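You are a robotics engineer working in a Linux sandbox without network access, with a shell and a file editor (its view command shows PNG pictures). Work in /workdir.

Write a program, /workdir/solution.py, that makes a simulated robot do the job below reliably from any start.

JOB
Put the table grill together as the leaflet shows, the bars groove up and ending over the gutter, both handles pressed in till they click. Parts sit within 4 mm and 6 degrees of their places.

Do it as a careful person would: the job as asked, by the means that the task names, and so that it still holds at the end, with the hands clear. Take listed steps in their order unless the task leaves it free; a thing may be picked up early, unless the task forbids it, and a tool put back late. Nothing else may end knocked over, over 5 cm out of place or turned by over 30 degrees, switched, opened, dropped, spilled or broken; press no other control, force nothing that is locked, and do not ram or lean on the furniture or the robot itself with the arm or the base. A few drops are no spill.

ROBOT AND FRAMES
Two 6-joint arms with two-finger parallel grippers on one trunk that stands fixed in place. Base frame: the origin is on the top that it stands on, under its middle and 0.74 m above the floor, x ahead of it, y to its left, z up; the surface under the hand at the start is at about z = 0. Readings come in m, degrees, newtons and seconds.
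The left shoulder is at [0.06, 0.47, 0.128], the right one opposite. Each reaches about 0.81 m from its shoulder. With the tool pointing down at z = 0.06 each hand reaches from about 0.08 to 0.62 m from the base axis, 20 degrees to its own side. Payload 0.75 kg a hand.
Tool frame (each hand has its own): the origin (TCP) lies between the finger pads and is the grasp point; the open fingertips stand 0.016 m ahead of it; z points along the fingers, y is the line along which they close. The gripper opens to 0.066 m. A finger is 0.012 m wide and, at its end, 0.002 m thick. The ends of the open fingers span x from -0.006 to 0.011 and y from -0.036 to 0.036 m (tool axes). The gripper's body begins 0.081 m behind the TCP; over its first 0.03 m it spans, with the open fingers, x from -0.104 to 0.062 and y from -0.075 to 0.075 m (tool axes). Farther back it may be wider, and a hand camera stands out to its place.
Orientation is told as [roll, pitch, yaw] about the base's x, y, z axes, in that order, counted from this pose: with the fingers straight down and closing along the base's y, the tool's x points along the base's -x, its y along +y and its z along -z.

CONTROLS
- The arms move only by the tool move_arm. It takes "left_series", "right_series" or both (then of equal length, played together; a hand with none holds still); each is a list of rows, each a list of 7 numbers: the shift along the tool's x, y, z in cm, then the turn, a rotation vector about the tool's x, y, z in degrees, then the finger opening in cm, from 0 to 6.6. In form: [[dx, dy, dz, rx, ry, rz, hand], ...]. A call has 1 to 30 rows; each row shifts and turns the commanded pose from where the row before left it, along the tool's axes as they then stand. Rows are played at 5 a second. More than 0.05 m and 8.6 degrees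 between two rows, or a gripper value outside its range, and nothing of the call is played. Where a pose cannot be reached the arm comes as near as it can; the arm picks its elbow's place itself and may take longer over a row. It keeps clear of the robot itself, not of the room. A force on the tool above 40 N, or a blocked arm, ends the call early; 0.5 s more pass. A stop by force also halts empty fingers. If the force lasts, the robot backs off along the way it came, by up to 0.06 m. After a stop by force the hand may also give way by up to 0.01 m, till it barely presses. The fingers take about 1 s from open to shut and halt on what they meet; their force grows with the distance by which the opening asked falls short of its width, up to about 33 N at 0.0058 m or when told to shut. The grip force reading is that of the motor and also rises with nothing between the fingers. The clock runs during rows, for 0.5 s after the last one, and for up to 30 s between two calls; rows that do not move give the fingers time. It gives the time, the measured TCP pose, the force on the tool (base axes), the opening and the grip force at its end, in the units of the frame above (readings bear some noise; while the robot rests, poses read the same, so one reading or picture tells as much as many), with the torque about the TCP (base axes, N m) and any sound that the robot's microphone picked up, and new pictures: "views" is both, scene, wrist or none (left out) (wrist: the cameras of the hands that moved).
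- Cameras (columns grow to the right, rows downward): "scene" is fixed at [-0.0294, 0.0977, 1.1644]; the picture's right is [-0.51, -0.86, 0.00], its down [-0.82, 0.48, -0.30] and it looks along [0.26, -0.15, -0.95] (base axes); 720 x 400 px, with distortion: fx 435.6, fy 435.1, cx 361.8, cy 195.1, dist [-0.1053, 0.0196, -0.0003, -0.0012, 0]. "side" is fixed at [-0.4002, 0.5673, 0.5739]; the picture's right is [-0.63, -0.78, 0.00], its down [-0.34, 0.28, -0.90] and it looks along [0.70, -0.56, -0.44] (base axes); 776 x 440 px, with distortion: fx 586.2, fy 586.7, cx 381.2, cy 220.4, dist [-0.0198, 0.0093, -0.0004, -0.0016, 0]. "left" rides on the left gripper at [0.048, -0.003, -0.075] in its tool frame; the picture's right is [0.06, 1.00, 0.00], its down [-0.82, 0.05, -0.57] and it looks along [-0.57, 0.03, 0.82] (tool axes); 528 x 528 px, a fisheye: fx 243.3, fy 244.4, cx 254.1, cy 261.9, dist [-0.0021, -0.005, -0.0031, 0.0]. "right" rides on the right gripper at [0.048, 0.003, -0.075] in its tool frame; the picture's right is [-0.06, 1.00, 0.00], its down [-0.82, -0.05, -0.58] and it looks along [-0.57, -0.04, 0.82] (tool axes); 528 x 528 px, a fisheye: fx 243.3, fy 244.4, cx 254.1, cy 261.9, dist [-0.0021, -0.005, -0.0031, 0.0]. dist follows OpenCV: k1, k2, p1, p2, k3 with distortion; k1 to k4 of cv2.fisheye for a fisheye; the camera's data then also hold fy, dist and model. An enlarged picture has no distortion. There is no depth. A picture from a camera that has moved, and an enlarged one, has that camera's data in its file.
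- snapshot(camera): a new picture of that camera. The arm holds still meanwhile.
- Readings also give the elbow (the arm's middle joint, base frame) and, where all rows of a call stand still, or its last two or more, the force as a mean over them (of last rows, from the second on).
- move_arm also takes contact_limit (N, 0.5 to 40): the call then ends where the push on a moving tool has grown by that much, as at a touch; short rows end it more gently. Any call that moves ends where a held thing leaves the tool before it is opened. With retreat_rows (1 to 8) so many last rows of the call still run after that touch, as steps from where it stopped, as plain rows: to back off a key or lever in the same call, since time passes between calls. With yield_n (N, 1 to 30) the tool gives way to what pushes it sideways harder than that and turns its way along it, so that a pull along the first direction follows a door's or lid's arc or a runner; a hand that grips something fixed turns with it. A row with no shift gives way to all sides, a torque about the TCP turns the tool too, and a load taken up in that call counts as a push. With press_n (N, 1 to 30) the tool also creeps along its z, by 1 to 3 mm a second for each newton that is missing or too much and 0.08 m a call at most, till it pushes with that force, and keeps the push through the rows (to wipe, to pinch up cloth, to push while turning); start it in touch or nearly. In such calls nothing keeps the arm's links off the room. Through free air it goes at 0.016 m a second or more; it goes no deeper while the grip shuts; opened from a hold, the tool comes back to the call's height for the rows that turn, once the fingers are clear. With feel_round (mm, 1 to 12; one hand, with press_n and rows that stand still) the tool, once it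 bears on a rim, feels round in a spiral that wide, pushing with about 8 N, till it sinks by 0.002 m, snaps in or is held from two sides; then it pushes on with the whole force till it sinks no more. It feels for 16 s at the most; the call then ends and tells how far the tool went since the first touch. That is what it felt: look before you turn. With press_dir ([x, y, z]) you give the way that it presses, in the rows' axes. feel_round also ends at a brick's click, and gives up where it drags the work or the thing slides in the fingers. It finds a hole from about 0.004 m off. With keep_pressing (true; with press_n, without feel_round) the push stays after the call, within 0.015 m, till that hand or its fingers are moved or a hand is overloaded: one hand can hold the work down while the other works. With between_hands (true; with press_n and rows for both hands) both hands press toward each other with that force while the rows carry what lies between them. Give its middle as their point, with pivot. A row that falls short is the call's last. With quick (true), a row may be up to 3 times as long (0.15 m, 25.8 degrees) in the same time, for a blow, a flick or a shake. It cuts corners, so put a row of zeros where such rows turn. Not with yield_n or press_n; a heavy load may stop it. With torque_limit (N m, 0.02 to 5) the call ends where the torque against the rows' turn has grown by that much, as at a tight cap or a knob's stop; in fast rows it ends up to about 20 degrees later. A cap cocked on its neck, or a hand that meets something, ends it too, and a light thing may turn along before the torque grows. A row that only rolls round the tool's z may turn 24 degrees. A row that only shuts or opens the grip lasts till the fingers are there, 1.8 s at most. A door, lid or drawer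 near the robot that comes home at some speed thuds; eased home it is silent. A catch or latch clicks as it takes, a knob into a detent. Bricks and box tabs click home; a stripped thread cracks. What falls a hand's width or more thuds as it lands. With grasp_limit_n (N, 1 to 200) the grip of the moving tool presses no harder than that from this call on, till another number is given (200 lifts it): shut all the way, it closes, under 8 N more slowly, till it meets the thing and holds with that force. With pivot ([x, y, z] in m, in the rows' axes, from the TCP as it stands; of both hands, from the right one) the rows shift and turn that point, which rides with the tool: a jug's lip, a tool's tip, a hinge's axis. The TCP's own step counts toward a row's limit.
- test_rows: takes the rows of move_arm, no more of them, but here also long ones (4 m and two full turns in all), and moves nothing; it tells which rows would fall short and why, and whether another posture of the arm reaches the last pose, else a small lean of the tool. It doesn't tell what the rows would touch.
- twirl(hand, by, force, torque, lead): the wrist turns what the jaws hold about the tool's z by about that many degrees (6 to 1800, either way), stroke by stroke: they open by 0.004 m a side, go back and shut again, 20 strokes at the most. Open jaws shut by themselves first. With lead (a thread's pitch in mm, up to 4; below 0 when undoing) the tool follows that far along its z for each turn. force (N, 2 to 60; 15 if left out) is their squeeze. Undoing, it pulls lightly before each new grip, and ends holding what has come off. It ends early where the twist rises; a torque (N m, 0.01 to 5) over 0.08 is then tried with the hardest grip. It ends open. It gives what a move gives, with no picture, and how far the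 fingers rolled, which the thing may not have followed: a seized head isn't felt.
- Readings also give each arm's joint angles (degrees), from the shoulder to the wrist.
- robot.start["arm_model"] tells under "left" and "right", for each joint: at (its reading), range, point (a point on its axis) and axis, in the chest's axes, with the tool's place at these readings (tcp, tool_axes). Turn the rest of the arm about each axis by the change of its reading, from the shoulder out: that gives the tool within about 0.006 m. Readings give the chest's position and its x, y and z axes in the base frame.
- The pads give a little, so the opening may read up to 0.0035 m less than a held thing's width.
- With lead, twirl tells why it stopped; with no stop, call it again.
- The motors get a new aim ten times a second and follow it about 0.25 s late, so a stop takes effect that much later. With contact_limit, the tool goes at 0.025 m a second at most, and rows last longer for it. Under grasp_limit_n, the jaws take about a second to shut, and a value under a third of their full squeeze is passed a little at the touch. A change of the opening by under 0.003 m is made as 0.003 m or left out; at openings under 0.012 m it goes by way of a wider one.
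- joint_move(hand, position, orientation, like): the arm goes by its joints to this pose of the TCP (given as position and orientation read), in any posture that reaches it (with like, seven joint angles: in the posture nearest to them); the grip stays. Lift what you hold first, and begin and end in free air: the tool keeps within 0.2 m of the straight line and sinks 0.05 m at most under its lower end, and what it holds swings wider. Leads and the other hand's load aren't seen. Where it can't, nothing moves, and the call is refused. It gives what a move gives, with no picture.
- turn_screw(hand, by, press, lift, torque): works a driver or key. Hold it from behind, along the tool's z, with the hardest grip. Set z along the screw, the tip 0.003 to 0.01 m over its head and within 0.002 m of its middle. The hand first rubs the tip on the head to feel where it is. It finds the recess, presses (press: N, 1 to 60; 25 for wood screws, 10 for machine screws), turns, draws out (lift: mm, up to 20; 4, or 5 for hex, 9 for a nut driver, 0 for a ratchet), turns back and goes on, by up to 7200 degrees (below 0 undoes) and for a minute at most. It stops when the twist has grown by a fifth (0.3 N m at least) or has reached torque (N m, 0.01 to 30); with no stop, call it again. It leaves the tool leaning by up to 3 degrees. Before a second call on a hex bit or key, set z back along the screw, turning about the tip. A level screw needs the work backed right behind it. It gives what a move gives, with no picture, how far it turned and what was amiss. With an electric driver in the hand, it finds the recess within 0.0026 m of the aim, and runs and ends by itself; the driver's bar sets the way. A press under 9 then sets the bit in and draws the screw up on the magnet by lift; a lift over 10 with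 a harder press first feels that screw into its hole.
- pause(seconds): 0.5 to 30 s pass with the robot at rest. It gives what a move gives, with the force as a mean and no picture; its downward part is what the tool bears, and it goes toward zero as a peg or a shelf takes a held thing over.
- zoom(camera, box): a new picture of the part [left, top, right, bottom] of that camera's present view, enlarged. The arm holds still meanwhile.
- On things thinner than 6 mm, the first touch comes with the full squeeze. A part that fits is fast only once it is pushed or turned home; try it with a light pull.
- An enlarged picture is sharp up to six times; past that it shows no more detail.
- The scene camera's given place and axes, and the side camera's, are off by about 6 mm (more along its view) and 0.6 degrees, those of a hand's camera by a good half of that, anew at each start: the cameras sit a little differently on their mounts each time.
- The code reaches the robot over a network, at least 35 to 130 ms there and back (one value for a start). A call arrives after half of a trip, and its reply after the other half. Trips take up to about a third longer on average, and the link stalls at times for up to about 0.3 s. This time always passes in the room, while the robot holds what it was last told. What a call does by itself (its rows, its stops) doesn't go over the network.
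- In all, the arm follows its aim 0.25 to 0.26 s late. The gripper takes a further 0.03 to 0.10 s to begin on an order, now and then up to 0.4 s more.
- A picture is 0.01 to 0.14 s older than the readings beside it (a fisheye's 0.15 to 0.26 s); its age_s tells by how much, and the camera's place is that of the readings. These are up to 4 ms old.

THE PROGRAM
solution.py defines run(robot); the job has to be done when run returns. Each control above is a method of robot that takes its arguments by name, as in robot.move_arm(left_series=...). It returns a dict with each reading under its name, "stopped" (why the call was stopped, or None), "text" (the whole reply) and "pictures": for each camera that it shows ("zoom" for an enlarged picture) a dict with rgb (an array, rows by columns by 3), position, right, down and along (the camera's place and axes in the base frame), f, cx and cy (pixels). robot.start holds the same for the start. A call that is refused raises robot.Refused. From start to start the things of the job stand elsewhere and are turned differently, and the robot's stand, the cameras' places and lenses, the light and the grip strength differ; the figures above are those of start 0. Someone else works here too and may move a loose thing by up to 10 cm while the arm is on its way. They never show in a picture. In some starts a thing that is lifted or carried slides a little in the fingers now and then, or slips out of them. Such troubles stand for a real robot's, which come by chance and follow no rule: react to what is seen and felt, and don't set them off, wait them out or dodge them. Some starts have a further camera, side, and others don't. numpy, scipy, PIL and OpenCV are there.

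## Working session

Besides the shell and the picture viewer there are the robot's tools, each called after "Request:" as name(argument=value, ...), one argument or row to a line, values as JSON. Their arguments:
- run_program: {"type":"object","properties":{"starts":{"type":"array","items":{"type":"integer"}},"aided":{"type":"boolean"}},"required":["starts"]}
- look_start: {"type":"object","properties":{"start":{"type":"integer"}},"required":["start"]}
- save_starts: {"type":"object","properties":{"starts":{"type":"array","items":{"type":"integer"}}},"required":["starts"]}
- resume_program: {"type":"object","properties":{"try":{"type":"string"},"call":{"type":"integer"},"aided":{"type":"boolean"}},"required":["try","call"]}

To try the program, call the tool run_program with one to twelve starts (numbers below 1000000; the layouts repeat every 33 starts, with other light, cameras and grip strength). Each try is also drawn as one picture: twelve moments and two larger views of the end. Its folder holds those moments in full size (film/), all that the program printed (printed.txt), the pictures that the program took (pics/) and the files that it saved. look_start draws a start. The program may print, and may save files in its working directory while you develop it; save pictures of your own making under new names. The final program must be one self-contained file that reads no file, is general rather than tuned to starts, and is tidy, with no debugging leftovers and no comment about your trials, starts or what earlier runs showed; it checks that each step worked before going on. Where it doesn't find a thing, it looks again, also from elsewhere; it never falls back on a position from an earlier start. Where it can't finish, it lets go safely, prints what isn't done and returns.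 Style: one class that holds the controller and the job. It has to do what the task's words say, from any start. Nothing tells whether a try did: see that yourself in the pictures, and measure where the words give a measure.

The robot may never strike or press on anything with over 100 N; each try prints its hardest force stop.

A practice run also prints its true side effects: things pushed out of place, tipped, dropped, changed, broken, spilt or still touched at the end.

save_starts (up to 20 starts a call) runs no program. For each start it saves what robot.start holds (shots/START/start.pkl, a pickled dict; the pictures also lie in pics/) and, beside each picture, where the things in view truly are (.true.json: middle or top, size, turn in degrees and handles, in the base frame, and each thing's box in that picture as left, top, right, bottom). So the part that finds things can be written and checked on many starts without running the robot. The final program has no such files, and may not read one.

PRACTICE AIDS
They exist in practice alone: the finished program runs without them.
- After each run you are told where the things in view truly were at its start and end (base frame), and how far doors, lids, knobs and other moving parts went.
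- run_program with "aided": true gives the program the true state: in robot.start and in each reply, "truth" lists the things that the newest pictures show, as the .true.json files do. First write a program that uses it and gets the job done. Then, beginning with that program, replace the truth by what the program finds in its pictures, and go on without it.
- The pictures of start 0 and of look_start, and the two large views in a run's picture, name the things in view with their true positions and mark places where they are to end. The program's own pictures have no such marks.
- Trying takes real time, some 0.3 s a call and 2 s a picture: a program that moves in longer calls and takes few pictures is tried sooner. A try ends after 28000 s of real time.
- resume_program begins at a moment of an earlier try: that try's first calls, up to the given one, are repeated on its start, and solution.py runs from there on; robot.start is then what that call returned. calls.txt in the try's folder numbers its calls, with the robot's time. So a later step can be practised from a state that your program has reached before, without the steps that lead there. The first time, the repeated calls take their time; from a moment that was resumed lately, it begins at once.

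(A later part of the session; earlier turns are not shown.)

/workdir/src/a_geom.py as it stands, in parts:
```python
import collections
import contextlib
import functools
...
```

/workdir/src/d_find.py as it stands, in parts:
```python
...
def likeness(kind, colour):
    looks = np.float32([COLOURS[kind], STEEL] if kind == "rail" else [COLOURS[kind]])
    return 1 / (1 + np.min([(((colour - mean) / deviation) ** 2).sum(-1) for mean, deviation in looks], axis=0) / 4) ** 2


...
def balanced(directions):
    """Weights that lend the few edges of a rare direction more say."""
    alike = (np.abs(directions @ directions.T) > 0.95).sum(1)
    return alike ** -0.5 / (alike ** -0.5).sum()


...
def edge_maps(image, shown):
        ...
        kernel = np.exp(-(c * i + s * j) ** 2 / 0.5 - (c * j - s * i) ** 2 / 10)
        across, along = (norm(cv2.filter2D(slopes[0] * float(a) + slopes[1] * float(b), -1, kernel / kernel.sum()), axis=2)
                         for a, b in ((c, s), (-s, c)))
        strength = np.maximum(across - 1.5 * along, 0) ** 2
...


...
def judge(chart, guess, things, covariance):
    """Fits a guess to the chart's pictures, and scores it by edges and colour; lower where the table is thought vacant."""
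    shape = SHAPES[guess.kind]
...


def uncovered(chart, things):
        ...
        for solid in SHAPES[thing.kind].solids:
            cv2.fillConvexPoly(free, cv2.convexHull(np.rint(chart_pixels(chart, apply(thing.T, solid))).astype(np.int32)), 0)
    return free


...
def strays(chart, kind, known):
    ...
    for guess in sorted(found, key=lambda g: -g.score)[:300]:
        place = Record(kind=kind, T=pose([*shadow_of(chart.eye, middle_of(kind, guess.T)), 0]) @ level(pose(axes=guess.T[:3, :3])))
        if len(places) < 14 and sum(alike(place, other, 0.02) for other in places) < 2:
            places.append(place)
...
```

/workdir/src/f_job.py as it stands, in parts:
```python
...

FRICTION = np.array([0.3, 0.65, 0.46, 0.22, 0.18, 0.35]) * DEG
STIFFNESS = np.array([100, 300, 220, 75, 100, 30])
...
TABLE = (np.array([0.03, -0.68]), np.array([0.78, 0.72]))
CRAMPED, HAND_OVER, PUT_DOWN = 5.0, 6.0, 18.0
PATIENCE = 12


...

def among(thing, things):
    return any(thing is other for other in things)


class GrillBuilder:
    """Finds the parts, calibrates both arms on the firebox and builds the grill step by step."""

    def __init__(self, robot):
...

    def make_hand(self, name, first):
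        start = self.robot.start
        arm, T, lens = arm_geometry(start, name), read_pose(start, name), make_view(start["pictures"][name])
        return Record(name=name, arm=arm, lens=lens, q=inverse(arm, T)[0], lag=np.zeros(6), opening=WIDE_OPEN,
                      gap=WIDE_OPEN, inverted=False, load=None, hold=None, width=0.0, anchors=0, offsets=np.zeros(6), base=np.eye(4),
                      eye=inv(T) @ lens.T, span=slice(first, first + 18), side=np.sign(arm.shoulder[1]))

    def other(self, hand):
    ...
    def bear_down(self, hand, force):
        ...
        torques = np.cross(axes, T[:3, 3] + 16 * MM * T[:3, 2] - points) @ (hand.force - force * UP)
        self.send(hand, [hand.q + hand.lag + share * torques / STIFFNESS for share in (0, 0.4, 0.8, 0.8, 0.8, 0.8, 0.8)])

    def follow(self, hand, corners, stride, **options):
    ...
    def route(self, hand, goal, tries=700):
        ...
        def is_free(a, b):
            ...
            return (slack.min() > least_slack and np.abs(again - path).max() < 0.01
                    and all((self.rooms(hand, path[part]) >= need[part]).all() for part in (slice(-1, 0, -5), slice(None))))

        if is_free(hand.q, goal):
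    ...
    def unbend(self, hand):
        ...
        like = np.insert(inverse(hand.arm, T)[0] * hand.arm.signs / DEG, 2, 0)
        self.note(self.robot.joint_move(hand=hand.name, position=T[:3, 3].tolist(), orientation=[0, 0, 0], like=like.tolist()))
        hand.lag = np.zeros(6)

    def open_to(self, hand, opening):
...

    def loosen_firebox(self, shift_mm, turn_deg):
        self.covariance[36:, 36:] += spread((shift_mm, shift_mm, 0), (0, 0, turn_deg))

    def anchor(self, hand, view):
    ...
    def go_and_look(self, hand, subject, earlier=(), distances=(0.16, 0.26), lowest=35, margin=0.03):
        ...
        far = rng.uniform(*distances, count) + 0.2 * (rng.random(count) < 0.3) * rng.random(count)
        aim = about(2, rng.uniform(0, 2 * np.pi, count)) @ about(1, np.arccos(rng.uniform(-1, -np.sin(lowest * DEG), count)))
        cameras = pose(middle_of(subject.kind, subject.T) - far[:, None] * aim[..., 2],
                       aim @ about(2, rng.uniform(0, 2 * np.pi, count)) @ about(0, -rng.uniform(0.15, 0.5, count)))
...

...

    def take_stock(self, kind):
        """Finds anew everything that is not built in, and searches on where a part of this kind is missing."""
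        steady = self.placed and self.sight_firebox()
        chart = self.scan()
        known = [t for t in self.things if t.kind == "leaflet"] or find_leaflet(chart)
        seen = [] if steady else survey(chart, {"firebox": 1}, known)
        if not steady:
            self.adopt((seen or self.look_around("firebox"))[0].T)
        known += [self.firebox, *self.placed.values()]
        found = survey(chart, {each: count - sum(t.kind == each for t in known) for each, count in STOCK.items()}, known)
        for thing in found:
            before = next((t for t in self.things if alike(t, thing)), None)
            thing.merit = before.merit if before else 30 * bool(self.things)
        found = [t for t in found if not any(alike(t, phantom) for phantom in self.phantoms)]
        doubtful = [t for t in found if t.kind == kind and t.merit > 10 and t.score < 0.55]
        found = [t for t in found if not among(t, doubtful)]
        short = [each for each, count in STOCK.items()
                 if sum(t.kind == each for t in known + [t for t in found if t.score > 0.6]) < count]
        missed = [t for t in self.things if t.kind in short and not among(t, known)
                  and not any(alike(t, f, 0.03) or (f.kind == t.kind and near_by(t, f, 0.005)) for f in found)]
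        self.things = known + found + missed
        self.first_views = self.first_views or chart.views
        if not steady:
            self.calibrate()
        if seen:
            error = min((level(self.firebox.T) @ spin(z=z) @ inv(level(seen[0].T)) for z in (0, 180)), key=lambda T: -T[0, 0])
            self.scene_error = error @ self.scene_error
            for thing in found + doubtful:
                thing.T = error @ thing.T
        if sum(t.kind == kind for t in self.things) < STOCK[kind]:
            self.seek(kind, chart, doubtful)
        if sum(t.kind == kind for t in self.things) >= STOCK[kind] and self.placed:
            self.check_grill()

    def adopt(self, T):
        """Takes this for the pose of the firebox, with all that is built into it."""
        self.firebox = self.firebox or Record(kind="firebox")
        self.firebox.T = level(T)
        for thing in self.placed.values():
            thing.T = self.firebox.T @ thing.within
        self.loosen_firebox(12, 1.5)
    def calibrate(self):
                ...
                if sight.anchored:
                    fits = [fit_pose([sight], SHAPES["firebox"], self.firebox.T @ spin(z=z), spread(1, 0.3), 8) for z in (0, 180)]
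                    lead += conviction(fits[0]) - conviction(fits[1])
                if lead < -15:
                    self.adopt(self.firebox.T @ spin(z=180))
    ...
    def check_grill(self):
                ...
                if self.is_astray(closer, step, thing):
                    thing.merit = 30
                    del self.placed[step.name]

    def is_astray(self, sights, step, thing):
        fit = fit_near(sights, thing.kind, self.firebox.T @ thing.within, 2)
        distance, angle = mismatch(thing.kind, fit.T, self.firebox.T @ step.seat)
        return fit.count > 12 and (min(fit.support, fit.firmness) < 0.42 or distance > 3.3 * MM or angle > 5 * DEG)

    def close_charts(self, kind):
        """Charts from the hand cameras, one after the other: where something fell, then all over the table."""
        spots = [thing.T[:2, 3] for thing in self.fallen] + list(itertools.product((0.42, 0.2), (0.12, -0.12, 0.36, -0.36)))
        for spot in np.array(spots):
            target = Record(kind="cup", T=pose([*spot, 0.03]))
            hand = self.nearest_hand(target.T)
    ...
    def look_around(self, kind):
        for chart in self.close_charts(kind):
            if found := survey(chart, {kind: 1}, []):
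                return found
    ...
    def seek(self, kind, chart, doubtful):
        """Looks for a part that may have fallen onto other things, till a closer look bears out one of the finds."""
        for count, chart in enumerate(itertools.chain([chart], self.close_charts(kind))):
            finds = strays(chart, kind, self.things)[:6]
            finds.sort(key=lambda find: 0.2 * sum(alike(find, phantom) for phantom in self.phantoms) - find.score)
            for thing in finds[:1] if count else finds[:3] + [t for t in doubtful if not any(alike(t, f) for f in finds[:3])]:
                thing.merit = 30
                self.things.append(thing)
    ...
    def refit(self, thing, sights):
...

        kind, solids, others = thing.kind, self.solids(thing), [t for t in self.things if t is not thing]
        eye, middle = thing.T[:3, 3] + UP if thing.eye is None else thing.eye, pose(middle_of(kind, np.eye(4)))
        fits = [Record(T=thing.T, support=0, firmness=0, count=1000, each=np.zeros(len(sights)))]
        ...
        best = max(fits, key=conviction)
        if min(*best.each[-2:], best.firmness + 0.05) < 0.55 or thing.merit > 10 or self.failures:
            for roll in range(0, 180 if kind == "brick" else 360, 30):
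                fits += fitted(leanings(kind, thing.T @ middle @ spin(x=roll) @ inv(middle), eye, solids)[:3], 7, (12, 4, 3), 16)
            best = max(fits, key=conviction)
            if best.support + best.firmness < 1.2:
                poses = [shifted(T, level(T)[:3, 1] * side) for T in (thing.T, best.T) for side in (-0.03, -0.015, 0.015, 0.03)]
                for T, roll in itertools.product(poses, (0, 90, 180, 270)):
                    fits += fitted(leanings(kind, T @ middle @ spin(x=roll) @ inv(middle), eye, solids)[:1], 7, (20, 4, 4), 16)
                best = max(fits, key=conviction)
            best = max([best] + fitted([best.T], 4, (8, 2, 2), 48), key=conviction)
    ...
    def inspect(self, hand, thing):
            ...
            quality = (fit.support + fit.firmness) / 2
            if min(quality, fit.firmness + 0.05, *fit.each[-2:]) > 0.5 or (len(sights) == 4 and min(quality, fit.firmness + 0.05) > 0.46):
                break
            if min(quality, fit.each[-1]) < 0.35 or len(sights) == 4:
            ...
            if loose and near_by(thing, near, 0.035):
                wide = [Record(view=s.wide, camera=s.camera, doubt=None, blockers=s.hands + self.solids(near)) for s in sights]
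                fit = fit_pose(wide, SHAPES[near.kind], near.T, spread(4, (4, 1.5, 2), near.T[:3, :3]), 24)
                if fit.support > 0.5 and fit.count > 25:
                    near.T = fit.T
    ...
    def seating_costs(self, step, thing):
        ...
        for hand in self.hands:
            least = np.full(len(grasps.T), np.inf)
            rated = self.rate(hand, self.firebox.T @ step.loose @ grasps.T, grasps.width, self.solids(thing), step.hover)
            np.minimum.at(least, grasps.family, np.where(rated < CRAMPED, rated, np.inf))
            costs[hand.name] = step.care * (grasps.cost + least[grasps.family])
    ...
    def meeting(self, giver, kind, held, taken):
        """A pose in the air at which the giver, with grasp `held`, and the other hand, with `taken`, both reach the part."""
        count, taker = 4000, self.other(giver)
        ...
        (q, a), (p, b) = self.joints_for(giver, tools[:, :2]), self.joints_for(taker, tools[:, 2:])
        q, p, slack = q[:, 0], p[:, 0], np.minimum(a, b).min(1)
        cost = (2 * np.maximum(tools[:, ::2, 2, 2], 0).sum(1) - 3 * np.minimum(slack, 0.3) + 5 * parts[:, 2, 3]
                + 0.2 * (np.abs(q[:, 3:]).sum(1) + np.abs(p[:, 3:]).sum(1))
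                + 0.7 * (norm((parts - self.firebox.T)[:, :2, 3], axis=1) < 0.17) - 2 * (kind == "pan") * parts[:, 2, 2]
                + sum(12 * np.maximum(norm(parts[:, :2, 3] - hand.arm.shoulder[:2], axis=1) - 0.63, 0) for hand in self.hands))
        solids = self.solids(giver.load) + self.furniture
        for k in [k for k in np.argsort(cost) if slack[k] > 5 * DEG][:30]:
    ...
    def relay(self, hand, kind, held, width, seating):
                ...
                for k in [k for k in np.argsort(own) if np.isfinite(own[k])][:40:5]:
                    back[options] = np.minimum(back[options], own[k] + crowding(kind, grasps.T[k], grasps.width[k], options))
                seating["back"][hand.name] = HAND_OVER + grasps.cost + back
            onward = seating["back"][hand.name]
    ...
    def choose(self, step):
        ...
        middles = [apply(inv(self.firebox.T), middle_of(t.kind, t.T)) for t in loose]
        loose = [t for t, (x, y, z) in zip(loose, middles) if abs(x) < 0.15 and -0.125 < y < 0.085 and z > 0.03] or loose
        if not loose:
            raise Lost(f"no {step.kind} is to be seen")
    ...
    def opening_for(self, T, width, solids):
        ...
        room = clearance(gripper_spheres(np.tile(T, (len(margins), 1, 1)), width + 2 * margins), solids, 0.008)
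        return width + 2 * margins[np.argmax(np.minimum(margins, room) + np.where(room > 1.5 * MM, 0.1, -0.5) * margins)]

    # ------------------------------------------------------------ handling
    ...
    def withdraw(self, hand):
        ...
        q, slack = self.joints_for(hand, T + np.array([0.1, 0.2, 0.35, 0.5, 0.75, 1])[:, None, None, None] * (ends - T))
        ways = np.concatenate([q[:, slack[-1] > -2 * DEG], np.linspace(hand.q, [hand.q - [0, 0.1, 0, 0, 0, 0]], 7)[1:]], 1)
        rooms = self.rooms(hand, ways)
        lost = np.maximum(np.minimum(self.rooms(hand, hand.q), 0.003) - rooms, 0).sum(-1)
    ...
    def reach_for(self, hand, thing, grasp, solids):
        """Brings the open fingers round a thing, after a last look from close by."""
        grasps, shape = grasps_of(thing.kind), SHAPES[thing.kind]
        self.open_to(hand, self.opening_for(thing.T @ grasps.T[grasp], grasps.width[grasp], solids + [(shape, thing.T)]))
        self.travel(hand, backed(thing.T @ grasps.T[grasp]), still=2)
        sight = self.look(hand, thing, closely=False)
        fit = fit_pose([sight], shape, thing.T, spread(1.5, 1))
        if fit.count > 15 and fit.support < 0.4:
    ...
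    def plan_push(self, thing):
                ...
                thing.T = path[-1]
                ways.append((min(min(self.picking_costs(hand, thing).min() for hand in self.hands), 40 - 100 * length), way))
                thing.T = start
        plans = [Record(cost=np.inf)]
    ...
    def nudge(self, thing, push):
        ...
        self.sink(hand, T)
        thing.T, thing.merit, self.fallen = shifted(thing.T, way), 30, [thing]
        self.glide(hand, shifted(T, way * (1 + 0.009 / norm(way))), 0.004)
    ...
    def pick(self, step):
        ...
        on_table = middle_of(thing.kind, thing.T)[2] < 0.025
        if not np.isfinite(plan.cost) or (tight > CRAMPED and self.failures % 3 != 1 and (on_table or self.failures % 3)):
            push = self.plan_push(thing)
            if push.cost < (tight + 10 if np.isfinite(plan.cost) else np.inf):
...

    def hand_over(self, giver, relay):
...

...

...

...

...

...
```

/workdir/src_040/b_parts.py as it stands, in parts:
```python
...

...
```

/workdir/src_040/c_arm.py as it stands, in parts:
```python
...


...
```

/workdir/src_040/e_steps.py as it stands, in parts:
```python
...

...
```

```bash
cd /workdir && cat > /tmp/e13.py <<'E'
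import sys;sys.path.insert(0,'/workdir/tools')
from ed import *
sub('src/a_geom.py','import collections\n','''"""Puts the table grill together as its leaflet shows.

The scene camera finds the parts by their edges and colours. The hand cameras then measure each part on the table, in
the fingers and at its seat against the firebox, on which both arms are calibrated as the work goes on.
"""
import collections
''')
sub('src/b_parts.py','''        solids += [np.vstack([prism(circle(centre, 3, 16), 2, (-5, -58.8)), prism(circle(centre, 1.7, 16), 2, (-62.3,))]),
                   prism(circle(centre, 6, 16), 2, (-42.3, -38.3))]
''','''        peg = np.vstack([prism(circle(centre, 3, 16), 2, (-5, -58.8)), prism(circle(centre, 1.7, 16), 2, (-62.3,))])
        solids += [peg, prism(circle(centre, 6, 16), 2, (-42.3, -38.3))]
''')
sub('src/c_arm.py','''    return np.maximum(norm((A - B)[..., :3, 3], axis=-1), radius * norm((A - B)[..., :3, :3], axis=(-2, -1)) / np.sqrt(2))
''','''    change = (A - B)[..., :3, :]
    return np.maximum(norm(change[..., 3], axis=-1), radius * norm(change[..., :3], axis=(-2, -1)) / np.sqrt(2))
''')
sub('src/d_find.py','''    return 1 / (1 + np.min([(((colour - mean) / deviation) ** 2).sum(-1) for mean, deviation in looks], axis=0) / 4) ** 2
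''','''    misfit = np.min([(((colour - mean) / deviation) ** 2).sum(-1) for mean, deviation in looks], axis=0)
    return 1 / (1 + misfit / 4) ** 2
''','''        across, along = (norm(cv2.filter2D(slopes[0] * float(a) + slopes[1] * float(b), -1, kernel / kernel.sum()), axis=2)
''','''        kernel /= kernel.sum()
        across, along = (norm(cv2.filter2D(slopes[0] * float(a) + slopes[1] * float(b), -1, kernel), axis=2)
''','''"""Fits a guess to the chart's pictures, and scores it by edges and colour; lower where the table is thought vacant."""''',
'''"""Fits a guess to the chart's pictures, and scores it by edges and colour; lower where the table seems vacant."""''',
'''            cv2.fillConvexPoly(free, cv2.convexHull(np.rint(chart_pixels(chart, apply(thing.T, solid))).astype(np.int32)), 0)
''','''            pixels = np.rint(chart_pixels(chart, apply(thing.T, solid))).astype(np.int32)
            cv2.fillConvexPoly(free, cv2.convexHull(pixels), 0)
''','''        place = Record(kind=kind, T=pose([*shadow_of(chart.eye, middle_of(kind, guess.T)), 0]) @ level(pose(axes=guess.T[:3, :3])))
''','''        shadow = shadow_of(chart.eye, middle_of(kind, guess.T))
        place = Record(kind=kind, T=pose([*shadow, 0], level(guess.T)[:3, :3]))
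''','''    alike = (np.abs(directions @ directions.T) > 0.95).sum(1)
    return alike ** -0.5 / (alike ** -0.5).sum()
''','''    weights = (np.abs(directions @ directions.T) > 0.95).sum(1) ** -0.5
    return weights / weights.sum()
''')
sub('src/e_steps.py','''         + [make_step(f"handle {n}", "handle", (s * 134, 0, 130.8), mouth=20.5, yaw=90) for n, s in enumerate(SIDES, 1)])
''','''         + [make_step(f"handle {n}", "handle", (s * 134, 0, 130.8), mouth=20.5, yaw=90)
            for n, s in enumerate(SIDES, 1)])
''','''    wide, shut = (clearance(gripper_spheres(T, width + extra), [(SHAPES[kind], np.eye(4))], 0.005) for extra in (0.01, 0))
''','''    wide, shut = (clearance(gripper_spheres(T, gap), [(SHAPES[kind], np.eye(4))], 0.005) for gap in (width + 0.01, width))
'''.replace('wide, shut = (clearance(gripper_spheres(T, gap), [(SHAPES[kind], np.eye(4))], 0.005) for','part = [(SHAPES[kind], np.eye(4))]\n    wide, shut = (clearance(gripper_spheres(T, gap), part, 0.005) for'))
sub('src/f_job.py',
'''        return Record(name=name, arm=arm, lens=lens, q=inverse(arm, T)[0], lag=np.zeros(6), opening=WIDE_OPEN,
                      gap=WIDE_OPEN, inverted=False, load=None, hold=None, width=0.0, anchors=0, offsets=np.zeros(6), base=np.eye(4),
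                      eye=inv(T) @ lens.T, span=slice(first, first + 18), side=np.sign(arm.shoulder[1]))
''','''        return Record(name=name, arm=arm, side=np.sign(arm.shoulder[1]), lens=lens,
                      q=inverse(arm, T)[0], lag=np.zeros(6), force=np.zeros(3), inverted=False,
                      opening=WIDE_OPEN, gap=WIDE_OPEN, load=None, hold=None, width=0.0,
                      offsets=np.zeros(6), base=np.eye(4), eye=inv(T) @ lens.T, anchors=0, span=slice(first, first + 18))
'''.replace(', anchors=0, span=slice(first, first + 18))',',\n                      span=slice(first, first + 18), anchors=0)'),
'''    def make_hand(self, name, first):
''','''    def make_hand(self, name, first):
        """An arm's state, its grip and its calibration, whose errors begin at `first` in the covariance."""
''',
'''        self.send(hand, [hand.q + hand.lag + share * torques / STIFFNESS for share in (0, 0.4, 0.8, 0.8, 0.8, 0.8, 0.8)])
''','''        self.send(hand, [hand.q + hand.lag + share * torques / STIFFNESS for share in [0, 0.4] + [0.8] * 5])
''',
'''                    and all((self.rooms(hand, path[part]) >= need[part]).all() for part in (slice(-1, 0, -5), slice(None))))
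''','''                    and all((self.rooms(hand, path[::-k]) >= need[::-k]).all() for k in (5, 1)))
''',
'''        self.note(self.robot.joint_move(hand=hand.name, position=T[:3, 3].tolist(), orientation=[0, 0, 0], like=like.tolist()))
''','''        self.note(self.robot.joint_move(hand=hand.name, position=T[:3, 3].tolist(), orientation=[0, 0, 0],
                                        like=like.tolist()))
''',
'''        aim = about(2, rng.uniform(0, 2 * np.pi, count)) @ about(1, np.arccos(rng.uniform(-1, -np.sin(lowest * DEG), count)))
''','''        aim = (about(2, rng.uniform(0, 2 * np.pi, count))
               @ about(1, np.arccos(rng.uniform(-1, -np.sin(lowest * DEG), count))))
''',
'''                    fits = [fit_pose([sight], SHAPES["firebox"], self.firebox.T @ spin(z=z), spread(1, 0.3), 8) for z in (0, 180)]
                    lead += conviction(fits[0]) - conviction(fits[1])
''','''                    right, wrong = (fit_pose([sight], SHAPES["firebox"], self.firebox.T @ spin(z=z), spread(1, 0.3), 8)
                                    for z in (0, 180))
                    lead += conviction(right) - conviction(wrong)
''',
'''    def close_charts(self, kind):''','''    def close_charts(self):''',
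'''        spots = [thing.T[:2, 3] for thing in self.fallen] + list(itertools.product((0.42, 0.2), (0.12, -0.12, 0.36, -0.36)))
''','''        spots = [thing.T[:2, 3] for thing in self.fallen]
        spots += itertools.product((0.42, 0.2), (0.12, -0.12, 0.36, -0.36))
''',
'''        for chart in self.close_charts(kind):
''','''        for chart in self.close_charts():
''','''self.close_charts(kind))):''','''self.close_charts())):''',
'''            for thing in finds[:1] if count else finds[:3] + [t for t in doubtful if not any(alike(t, f) for f in finds[:3])]:
''','''            others = [t for t in doubtful if not any(alike(t, find) for find in finds[:3])]
            for thing in finds[:1] if count else finds[:3] + others:
''',
'''        kind, solids, others = thing.kind, self.solids(thing), [t for t in self.things if t is not thing]
''','''        def leaning(T, roll):
            return leanings(kind, T @ middle @ spin(x=roll) @ inv(middle), eye, solids)

        kind, solids, others = thing.kind, self.solids(thing), [t for t in self.things if t is not thing]
''',
'''fitted(leanings(kind, thing.T @ middle @ spin(x=roll) @ inv(middle), eye, solids)[:3], 7, (12, 4, 3), 16)''','''fitted(leaning(thing.T, roll)[:3], 7, (12, 4, 3), 16)''',
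'''                poses = [shifted(T, level(T)[:3, 1] * side) for T in (thing.T, best.T) for side in (-0.03, -0.015, 0.015, 0.03)]
                for T, roll in itertools.product(poses, (0, 90, 180, 270)):
                    fits += fitted(leanings(kind, T @ middle @ spin(x=roll) @ inv(middle), eye, solids)[:1], 7, (20, 4, 4), 16)
''','''                for T, side, roll in itertools.product((thing.T, best.T), (-30, -15, 15, 30), (0, 90, 180, 270)):
                    fits += fitted(leaning(shifted(T, level(T)[:3, 1] * side * MM), roll)[:1], 7, (20, 4, 4), 16)
''',
'''            if min(quality, fit.firmness + 0.05, *fit.each[-2:]) > 0.5 or (len(sights) == 4 and min(quality, fit.firmness + 0.05) > 0.46):
''','''            merit = min(quality, fit.firmness + 0.05)
            if min(merit, *fit.each[-2:]) > 0.5 or (len(sights) == 4 and merit > 0.46):
''',
'''                wide = [Record(view=s.wide, camera=s.camera, doubt=None, blockers=s.hands + self.solids(near)) for s in sights]
''','''                wide = [Record(view=s.wide, camera=s.camera, doubt=None, blockers=s.hands + self.solids(near))
                        for s in sights]
''',
'''            least = np.full(len(grasps.T), np.inf)
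            rated = self.rate(hand, self.firebox.T @ step.loose @ grasps.T, grasps.width, self.solids(thing), step.hover)
''','''            least, tools = np.full(len(grasps.T), np.inf), self.firebox.T @ step.loose @ grasps.T
            rated = self.rate(hand, tools, grasps.width, self.solids(thing), step.hover)
''',
'''"""A pose in the air at which the giver, with grasp `held`, and the other hand, with `taken`, both reach the part."""''',
'''"""A part's pose in the air that the giver reaches with the grasp `held`, and the other hand with `taken`."""''',
'''                + sum(12 * np.maximum(norm(parts[:, :2, 3] - hand.arm.shoulder[:2], axis=1) - 0.63, 0) for hand in self.hands))
''','''                + 12 * np.maximum(stretch - 0.63, 0))
''',
'''        q, p, slack = q[:, 0], p[:, 0], np.minimum(a, b).min(1)
''','''        q, p, slack = q[:, 0], p[:, 0], np.minimum(a, b).min(1)
        stretch = np.max([norm(parts[:, :2, 3] - hand.arm.shoulder[:2], axis=1) for hand in self.hands], axis=0)
''',
'''                    back[options] = np.minimum(back[options], own[k] + crowding(kind, grasps.T[k], grasps.width[k], options))
''','''                    costs = own[k] + crowding(kind, grasps.T[k], grasps.width[k], options)
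                    back[options] = np.minimum(back[options], costs)
''',
'''        loose = [t for t, (x, y, z) in zip(loose, middles) if abs(x) < 0.15 and -0.125 < y < 0.085 and z > 0.03] or loose
''','''        on_grill = [t for t, (x, y, z) in zip(loose, middles) if abs(x) < 0.15 and -0.125 < y < 0.085 and z > 0.03]
        loose = on_grill or loose
''',
'''        return width + 2 * margins[np.argmax(np.minimum(margins, room) + np.where(room > 1.5 * MM, 0.1, -0.5) * margins)]
''','''        merits = np.minimum(margins, room) + np.where(room > 1.5 * MM, 0.1, -0.5) * margins
        return width + 2 * margins[merits.argmax()]
''',
'''        ways = np.concatenate([q[:, slack[-1] > -2 * DEG], np.linspace(hand.q, [hand.q - [0, 0.1, 0, 0, 0, 0]], 7)[1:]], 1)
''','''        by_shoulder = np.linspace(hand.q, [hand.q - [0, 0.1, 0, 0, 0, 0]], 7)[1:]
        ways = np.concatenate([q[:, slack[-1] > -2 * DEG], by_shoulder], 1)
''',
'''        grasps, shape = grasps_of(thing.kind), SHAPES[thing.kind]
        self.open_to(hand, self.opening_for(thing.T @ grasps.T[grasp], grasps.width[grasp], solids + [(shape, thing.T)]))
        self.travel(hand, backed(thing.T @ grasps.T[grasp]), still=2)
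''','''        grasps, shape = grasps_of(thing.kind), SHAPES[thing.kind]
        T = thing.T @ grasps.T[grasp]
        self.open_to(hand, self.opening_for(T, grasps.width[grasp], solids + [(shape, thing.T)]))
        self.travel(hand, backed(T), still=2)
''',
'''                ways.append((min(min(self.picking_costs(hand, thing).min() for hand in self.hands), 40 - 100 * length), way))
''','''                cost = min(self.picking_costs(hand, thing).min() for hand in self.hands)
                ways.append((min(cost, 40 - 100 * length), way))
''',
'''        if not np.isfinite(plan.cost) or (tight > CRAMPED and self.failures % 3 != 1 and (on_table or self.failures % 3)):
''','''        may_push = self.failures % 3 == 2 or (self.failures % 3 == 0 and on_table)
        if not np.isfinite(plan.cost) or (tight > CRAMPED and may_push):
''',
'''        costs = self.rate(hand, goals @ inv(hand.hold), np.full(len(goals), hand.width), self.solids(hand.load), step.hover)
''','''        widths = np.full(len(goals), hand.width)
        costs = self.rate(hand, goals @ inv(hand.hold), widths, self.solids(hand.load), step.hover)
''',
'''        for action in (self.back_off, self.empty_hands, self.back_off, *(functools.partial(self.retire, h) for h in self.hands)):
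''','''        retreats = [functools.partial(self.retire, hand) for hand in self.hands]
        for action in (self.back_off, self.empty_hands, self.back_off, *retreats):
''',
'''    def install(self, hand, step):
''','''    def install(self, hand, step):
        """Measures the load over its seat, lowers it into the seat and lets go of it."""
''',
'''    def build_in(self, step):
''','''    def build_in(self, step):
        """Brings a part to its seat, by way of the other hand or the table where one grasp will not do."""
''',
'''    def hand_over(self, giver, relay):
''','''    def hand_over(self, giver, relay):
        """Passes the load to the other hand, and gives that hand."""
''',
'''    def is_astray(self, sights, step, thing):
''','''    def is_astray(self, sights, step, thing):
        """Whether the sights show that a part has left its seat."""
''',
'''    def stands_in_holes(self, step, handle):
''','''    def stands_in_holes(self, step, handle):
        """Whether a handle that is still held stands upright with its pegs in the lug's holes."""
''',
'''    def loosen_firebox(self, shift_mm, turn_deg):
''','''    def loosen_firebox(self, shift_mm, turn_deg):
        """Allows that the firebox may have moved by about so much."""
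''')
between('src/f_job.py','    def take_stock(self, kind):','    def adopt(','''    def take_stock(self, kind):
        """Finds anew everything that is not built in, and searches on where a part of this kind is missing."""
        steady = self.placed and self.sight_firebox()
        chart = self.scan()
        known = [t for t in self.things if t.kind == "leaflet"] or find_leaflet(chart)
        seen = [] if steady else survey(chart, {"firebox": 1}, known)
        if not steady:
            self.adopt((seen or self.look_around("firebox"))[0].T)
        found = self.list_things(chart, known + [self.firebox, *self.placed.values()], kind)
        self.first_views = self.first_views or chart.views
        if not steady:
            self.calibrate()
        if seen:
            errors = [level(self.firebox.T) @ spin(z=z) @ inv(level(seen[0].T)) for z in (0, 180)]
            error = max(errors, key=np.trace)
            self.scene_error = error @ self.scene_error
            for thing in found:
                thing.T = error @ thing.T
        if number_of(kind, self.things) < STOCK[kind]:
            self.seek(kind, chart, [t for t in found if not among(t, self.things)])
        if number_of(kind, self.things) >= STOCK[kind] and self.placed:
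            self.check_grill()

    def list_things(self, chart, known, kind):
        """Renews the list of things from a chart. Gives the finds, with the weak new ones of this kind left unlisted.

        A thing that was listed before stays where too few of its kind are clearly seen now.
        """
        found = survey(chart, {each: count - number_of(each, known) for each, count in STOCK.items()}, known)
        found = [t for t in found if not any(alike(t, phantom) for phantom in self.phantoms)]
        for thing in found:
            before = next((t for t in self.things if alike(t, thing)), None)
            thing.merit = before.merit if before else UNSETTLED * bool(self.things)
        listed = [t for t in found if t.kind != kind or t.merit < UNSETTLED / 3 or t.score > 0.55]
        clear = known + [t for t in listed if t.score > 0.6]
        missed = [t for t in self.things if number_of(t.kind, clear) < STOCK.get(t.kind, 0) and not among(t, known)
                  and not any(alike(t, f, 0.03) or (f.kind == t.kind and near_by(t, f, 0.005)) for f in listed)]
        self.things = known + listed + missed
        return found

''')
sub('src/f_job.py','''def among(thing, things):
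    return any(thing is other for other in things)
''','''def among(thing, things):
    return any(thing is other for other in things)


def number_of(kind, things):
    return sum(thing.kind == kind for thing in things)
''','''CRAMPED, HAND_OVER, PUT_DOWN = 5.0, 6.0, 18.0
PATIENCE = 12
''','''# Costs in planning, and the merit of taking first a thing that has been moved.
CRAMPED, HAND_OVER, PUT_DOWN, UNSETTLED = 5.0, 6.0, 18.0, 30.0
# The number of troubles after which a step is given up.
PATIENCE = 12
''','''FRICTION = np.array(''','''# How far each joint trails its aim, and the torque (N m) with which it answers a further radian.
FRICTION = np.array(''')
s=open('/workdir/src/f_job.py').read()
s=s.replace('merit = 30\n','merit = UNSETTLED\n').replace('thing.merit > 10 or','thing.merit > UNSETTLED / 3 or').replace(', 30, [thing]',', UNSETTLED, [thing]').replace('self.firebox.T @ step.seat, 30\n','self.firebox.T @ step.seat, UNSETTLED\n')
open('/workdir/src/f_job.py','w').write(s)
E
python3 /tmp/e13.py; python3 tools/build.py; python3 tools/lint.py; grep -n '.\{121,\}' src/*.py | cut -c5-; grep -n "merit" src/f_job.py | cut -c1-150
```

```text
unread attrs set()
unused globals []
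2241 lines; over 120: 0 over 125: 0 max 120
no docstring: []
10:# Costs in planning, and the merit of taking first a thing that has been moved.
337:        merits = []
341:            merits.append(np.linalg.slogdet(np.eye(6) + doubt @ told)[1] / 2 - cost[k])
342:        for best in np.argsort(merits)[::-1][:4]:
411:            thing.merit = before.merit if before else UNSETTLED * bool(self.things)
412:        listed = [t for t in found if t.kind != kind or t.merit < UNSETTLED / 3 or t.score > 0.55]
475:                    thing.merit = UNSETTLED
510:                thing.merit = UNSETTLED
535:        if min(*best.each[-2:], best.firmness + 0.05) < 0.55 or thing.merit > UNSETTLED / 3 or self.failures:
564:            merit = min(quality, fit.firmness + 0.05)
565:            if min(merit, *fit.each[-2:]) > 0.5 or (len(sights) == 4 and merit > 0.46):
712:            options.append((cost - thing.merit, thing, hand))
719:        merits = np.minimum(margins, room) + np.where(room > 1.5 * MM, 0.1, -0.5) * margins
720:        return width + 2 * margins[merits.argmax()]
748:        merit = (np.minimum(rooms.min(-1), 0.02) - 10 * lost).sum(0) - 0.001 * np.arange(ways.shape[1])
749:        self.follow(hand, ways[:, merit.argmax()], 0.01, still=2)
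830:        thing.T, thing.merit, self.fallen = shifted(thing.T, way), UNSETTLED, [thing]
840:        thing.merit -= 5
950:        thing.T, thing.merit = self.firebox.T @ step.seat, UNSETTLED
1047:        thing.T, thing.merit, self.fallen = spot, UNSETTLED, [thing]
```

```bash
cd /workdir; ls; wc -l src/*.py; free -m
```

```text
data
pics
runs
shots
solution.py
src
src_029
src_030
src_032
src_034
src_039
src_040
start0
tools
   360 src/a_geom.py
    81 src/b_parts.py
   174 src/c_arm.py
   377 src/d_find.py
   106 src/e_steps.py
  1132 src/f_job.py
  2230 total
               total        used        free      shared  buff/cache   available
Mem:            3984         350        3368          13         512        3634
Swap:              0           0           0
```

```bash
cd /workdir; export OMP_NUM_THREADS=1; python3 tools/build.py; python3 tools/lint.py; time python3 tools/mock.py 0 3 19 2>&1 | tail -30
```

```text
unread attrs set()
unused globals []
2241 lines; over 120: 0 over 125: 0 max 120
no docstring: []
0: 35s calls 439 rows 4017 | rail l>7; h1 l>10; h2 r>10
3: 43s calls 427 rows 3766 | cup down; h2 l>6
19: 33s calls 446 rows 4118 | b1 r>9; b2 r>9; h2 r>10
real	1m8.899s
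user	1m49.825s
sys	0m0.490s
```

```bash
cd /workdir; export OMP_NUM_THREADS=1; rm -rf src_041; cp -r src src_041; python3 tools/build.py dev v=2; wc -l solution.py; df -h /workdir | tail -1; du -sh runs
```

```text
2399 solution.py
/dev/vda        252G  9.9G   72G  13% /
7.9G	runs
```

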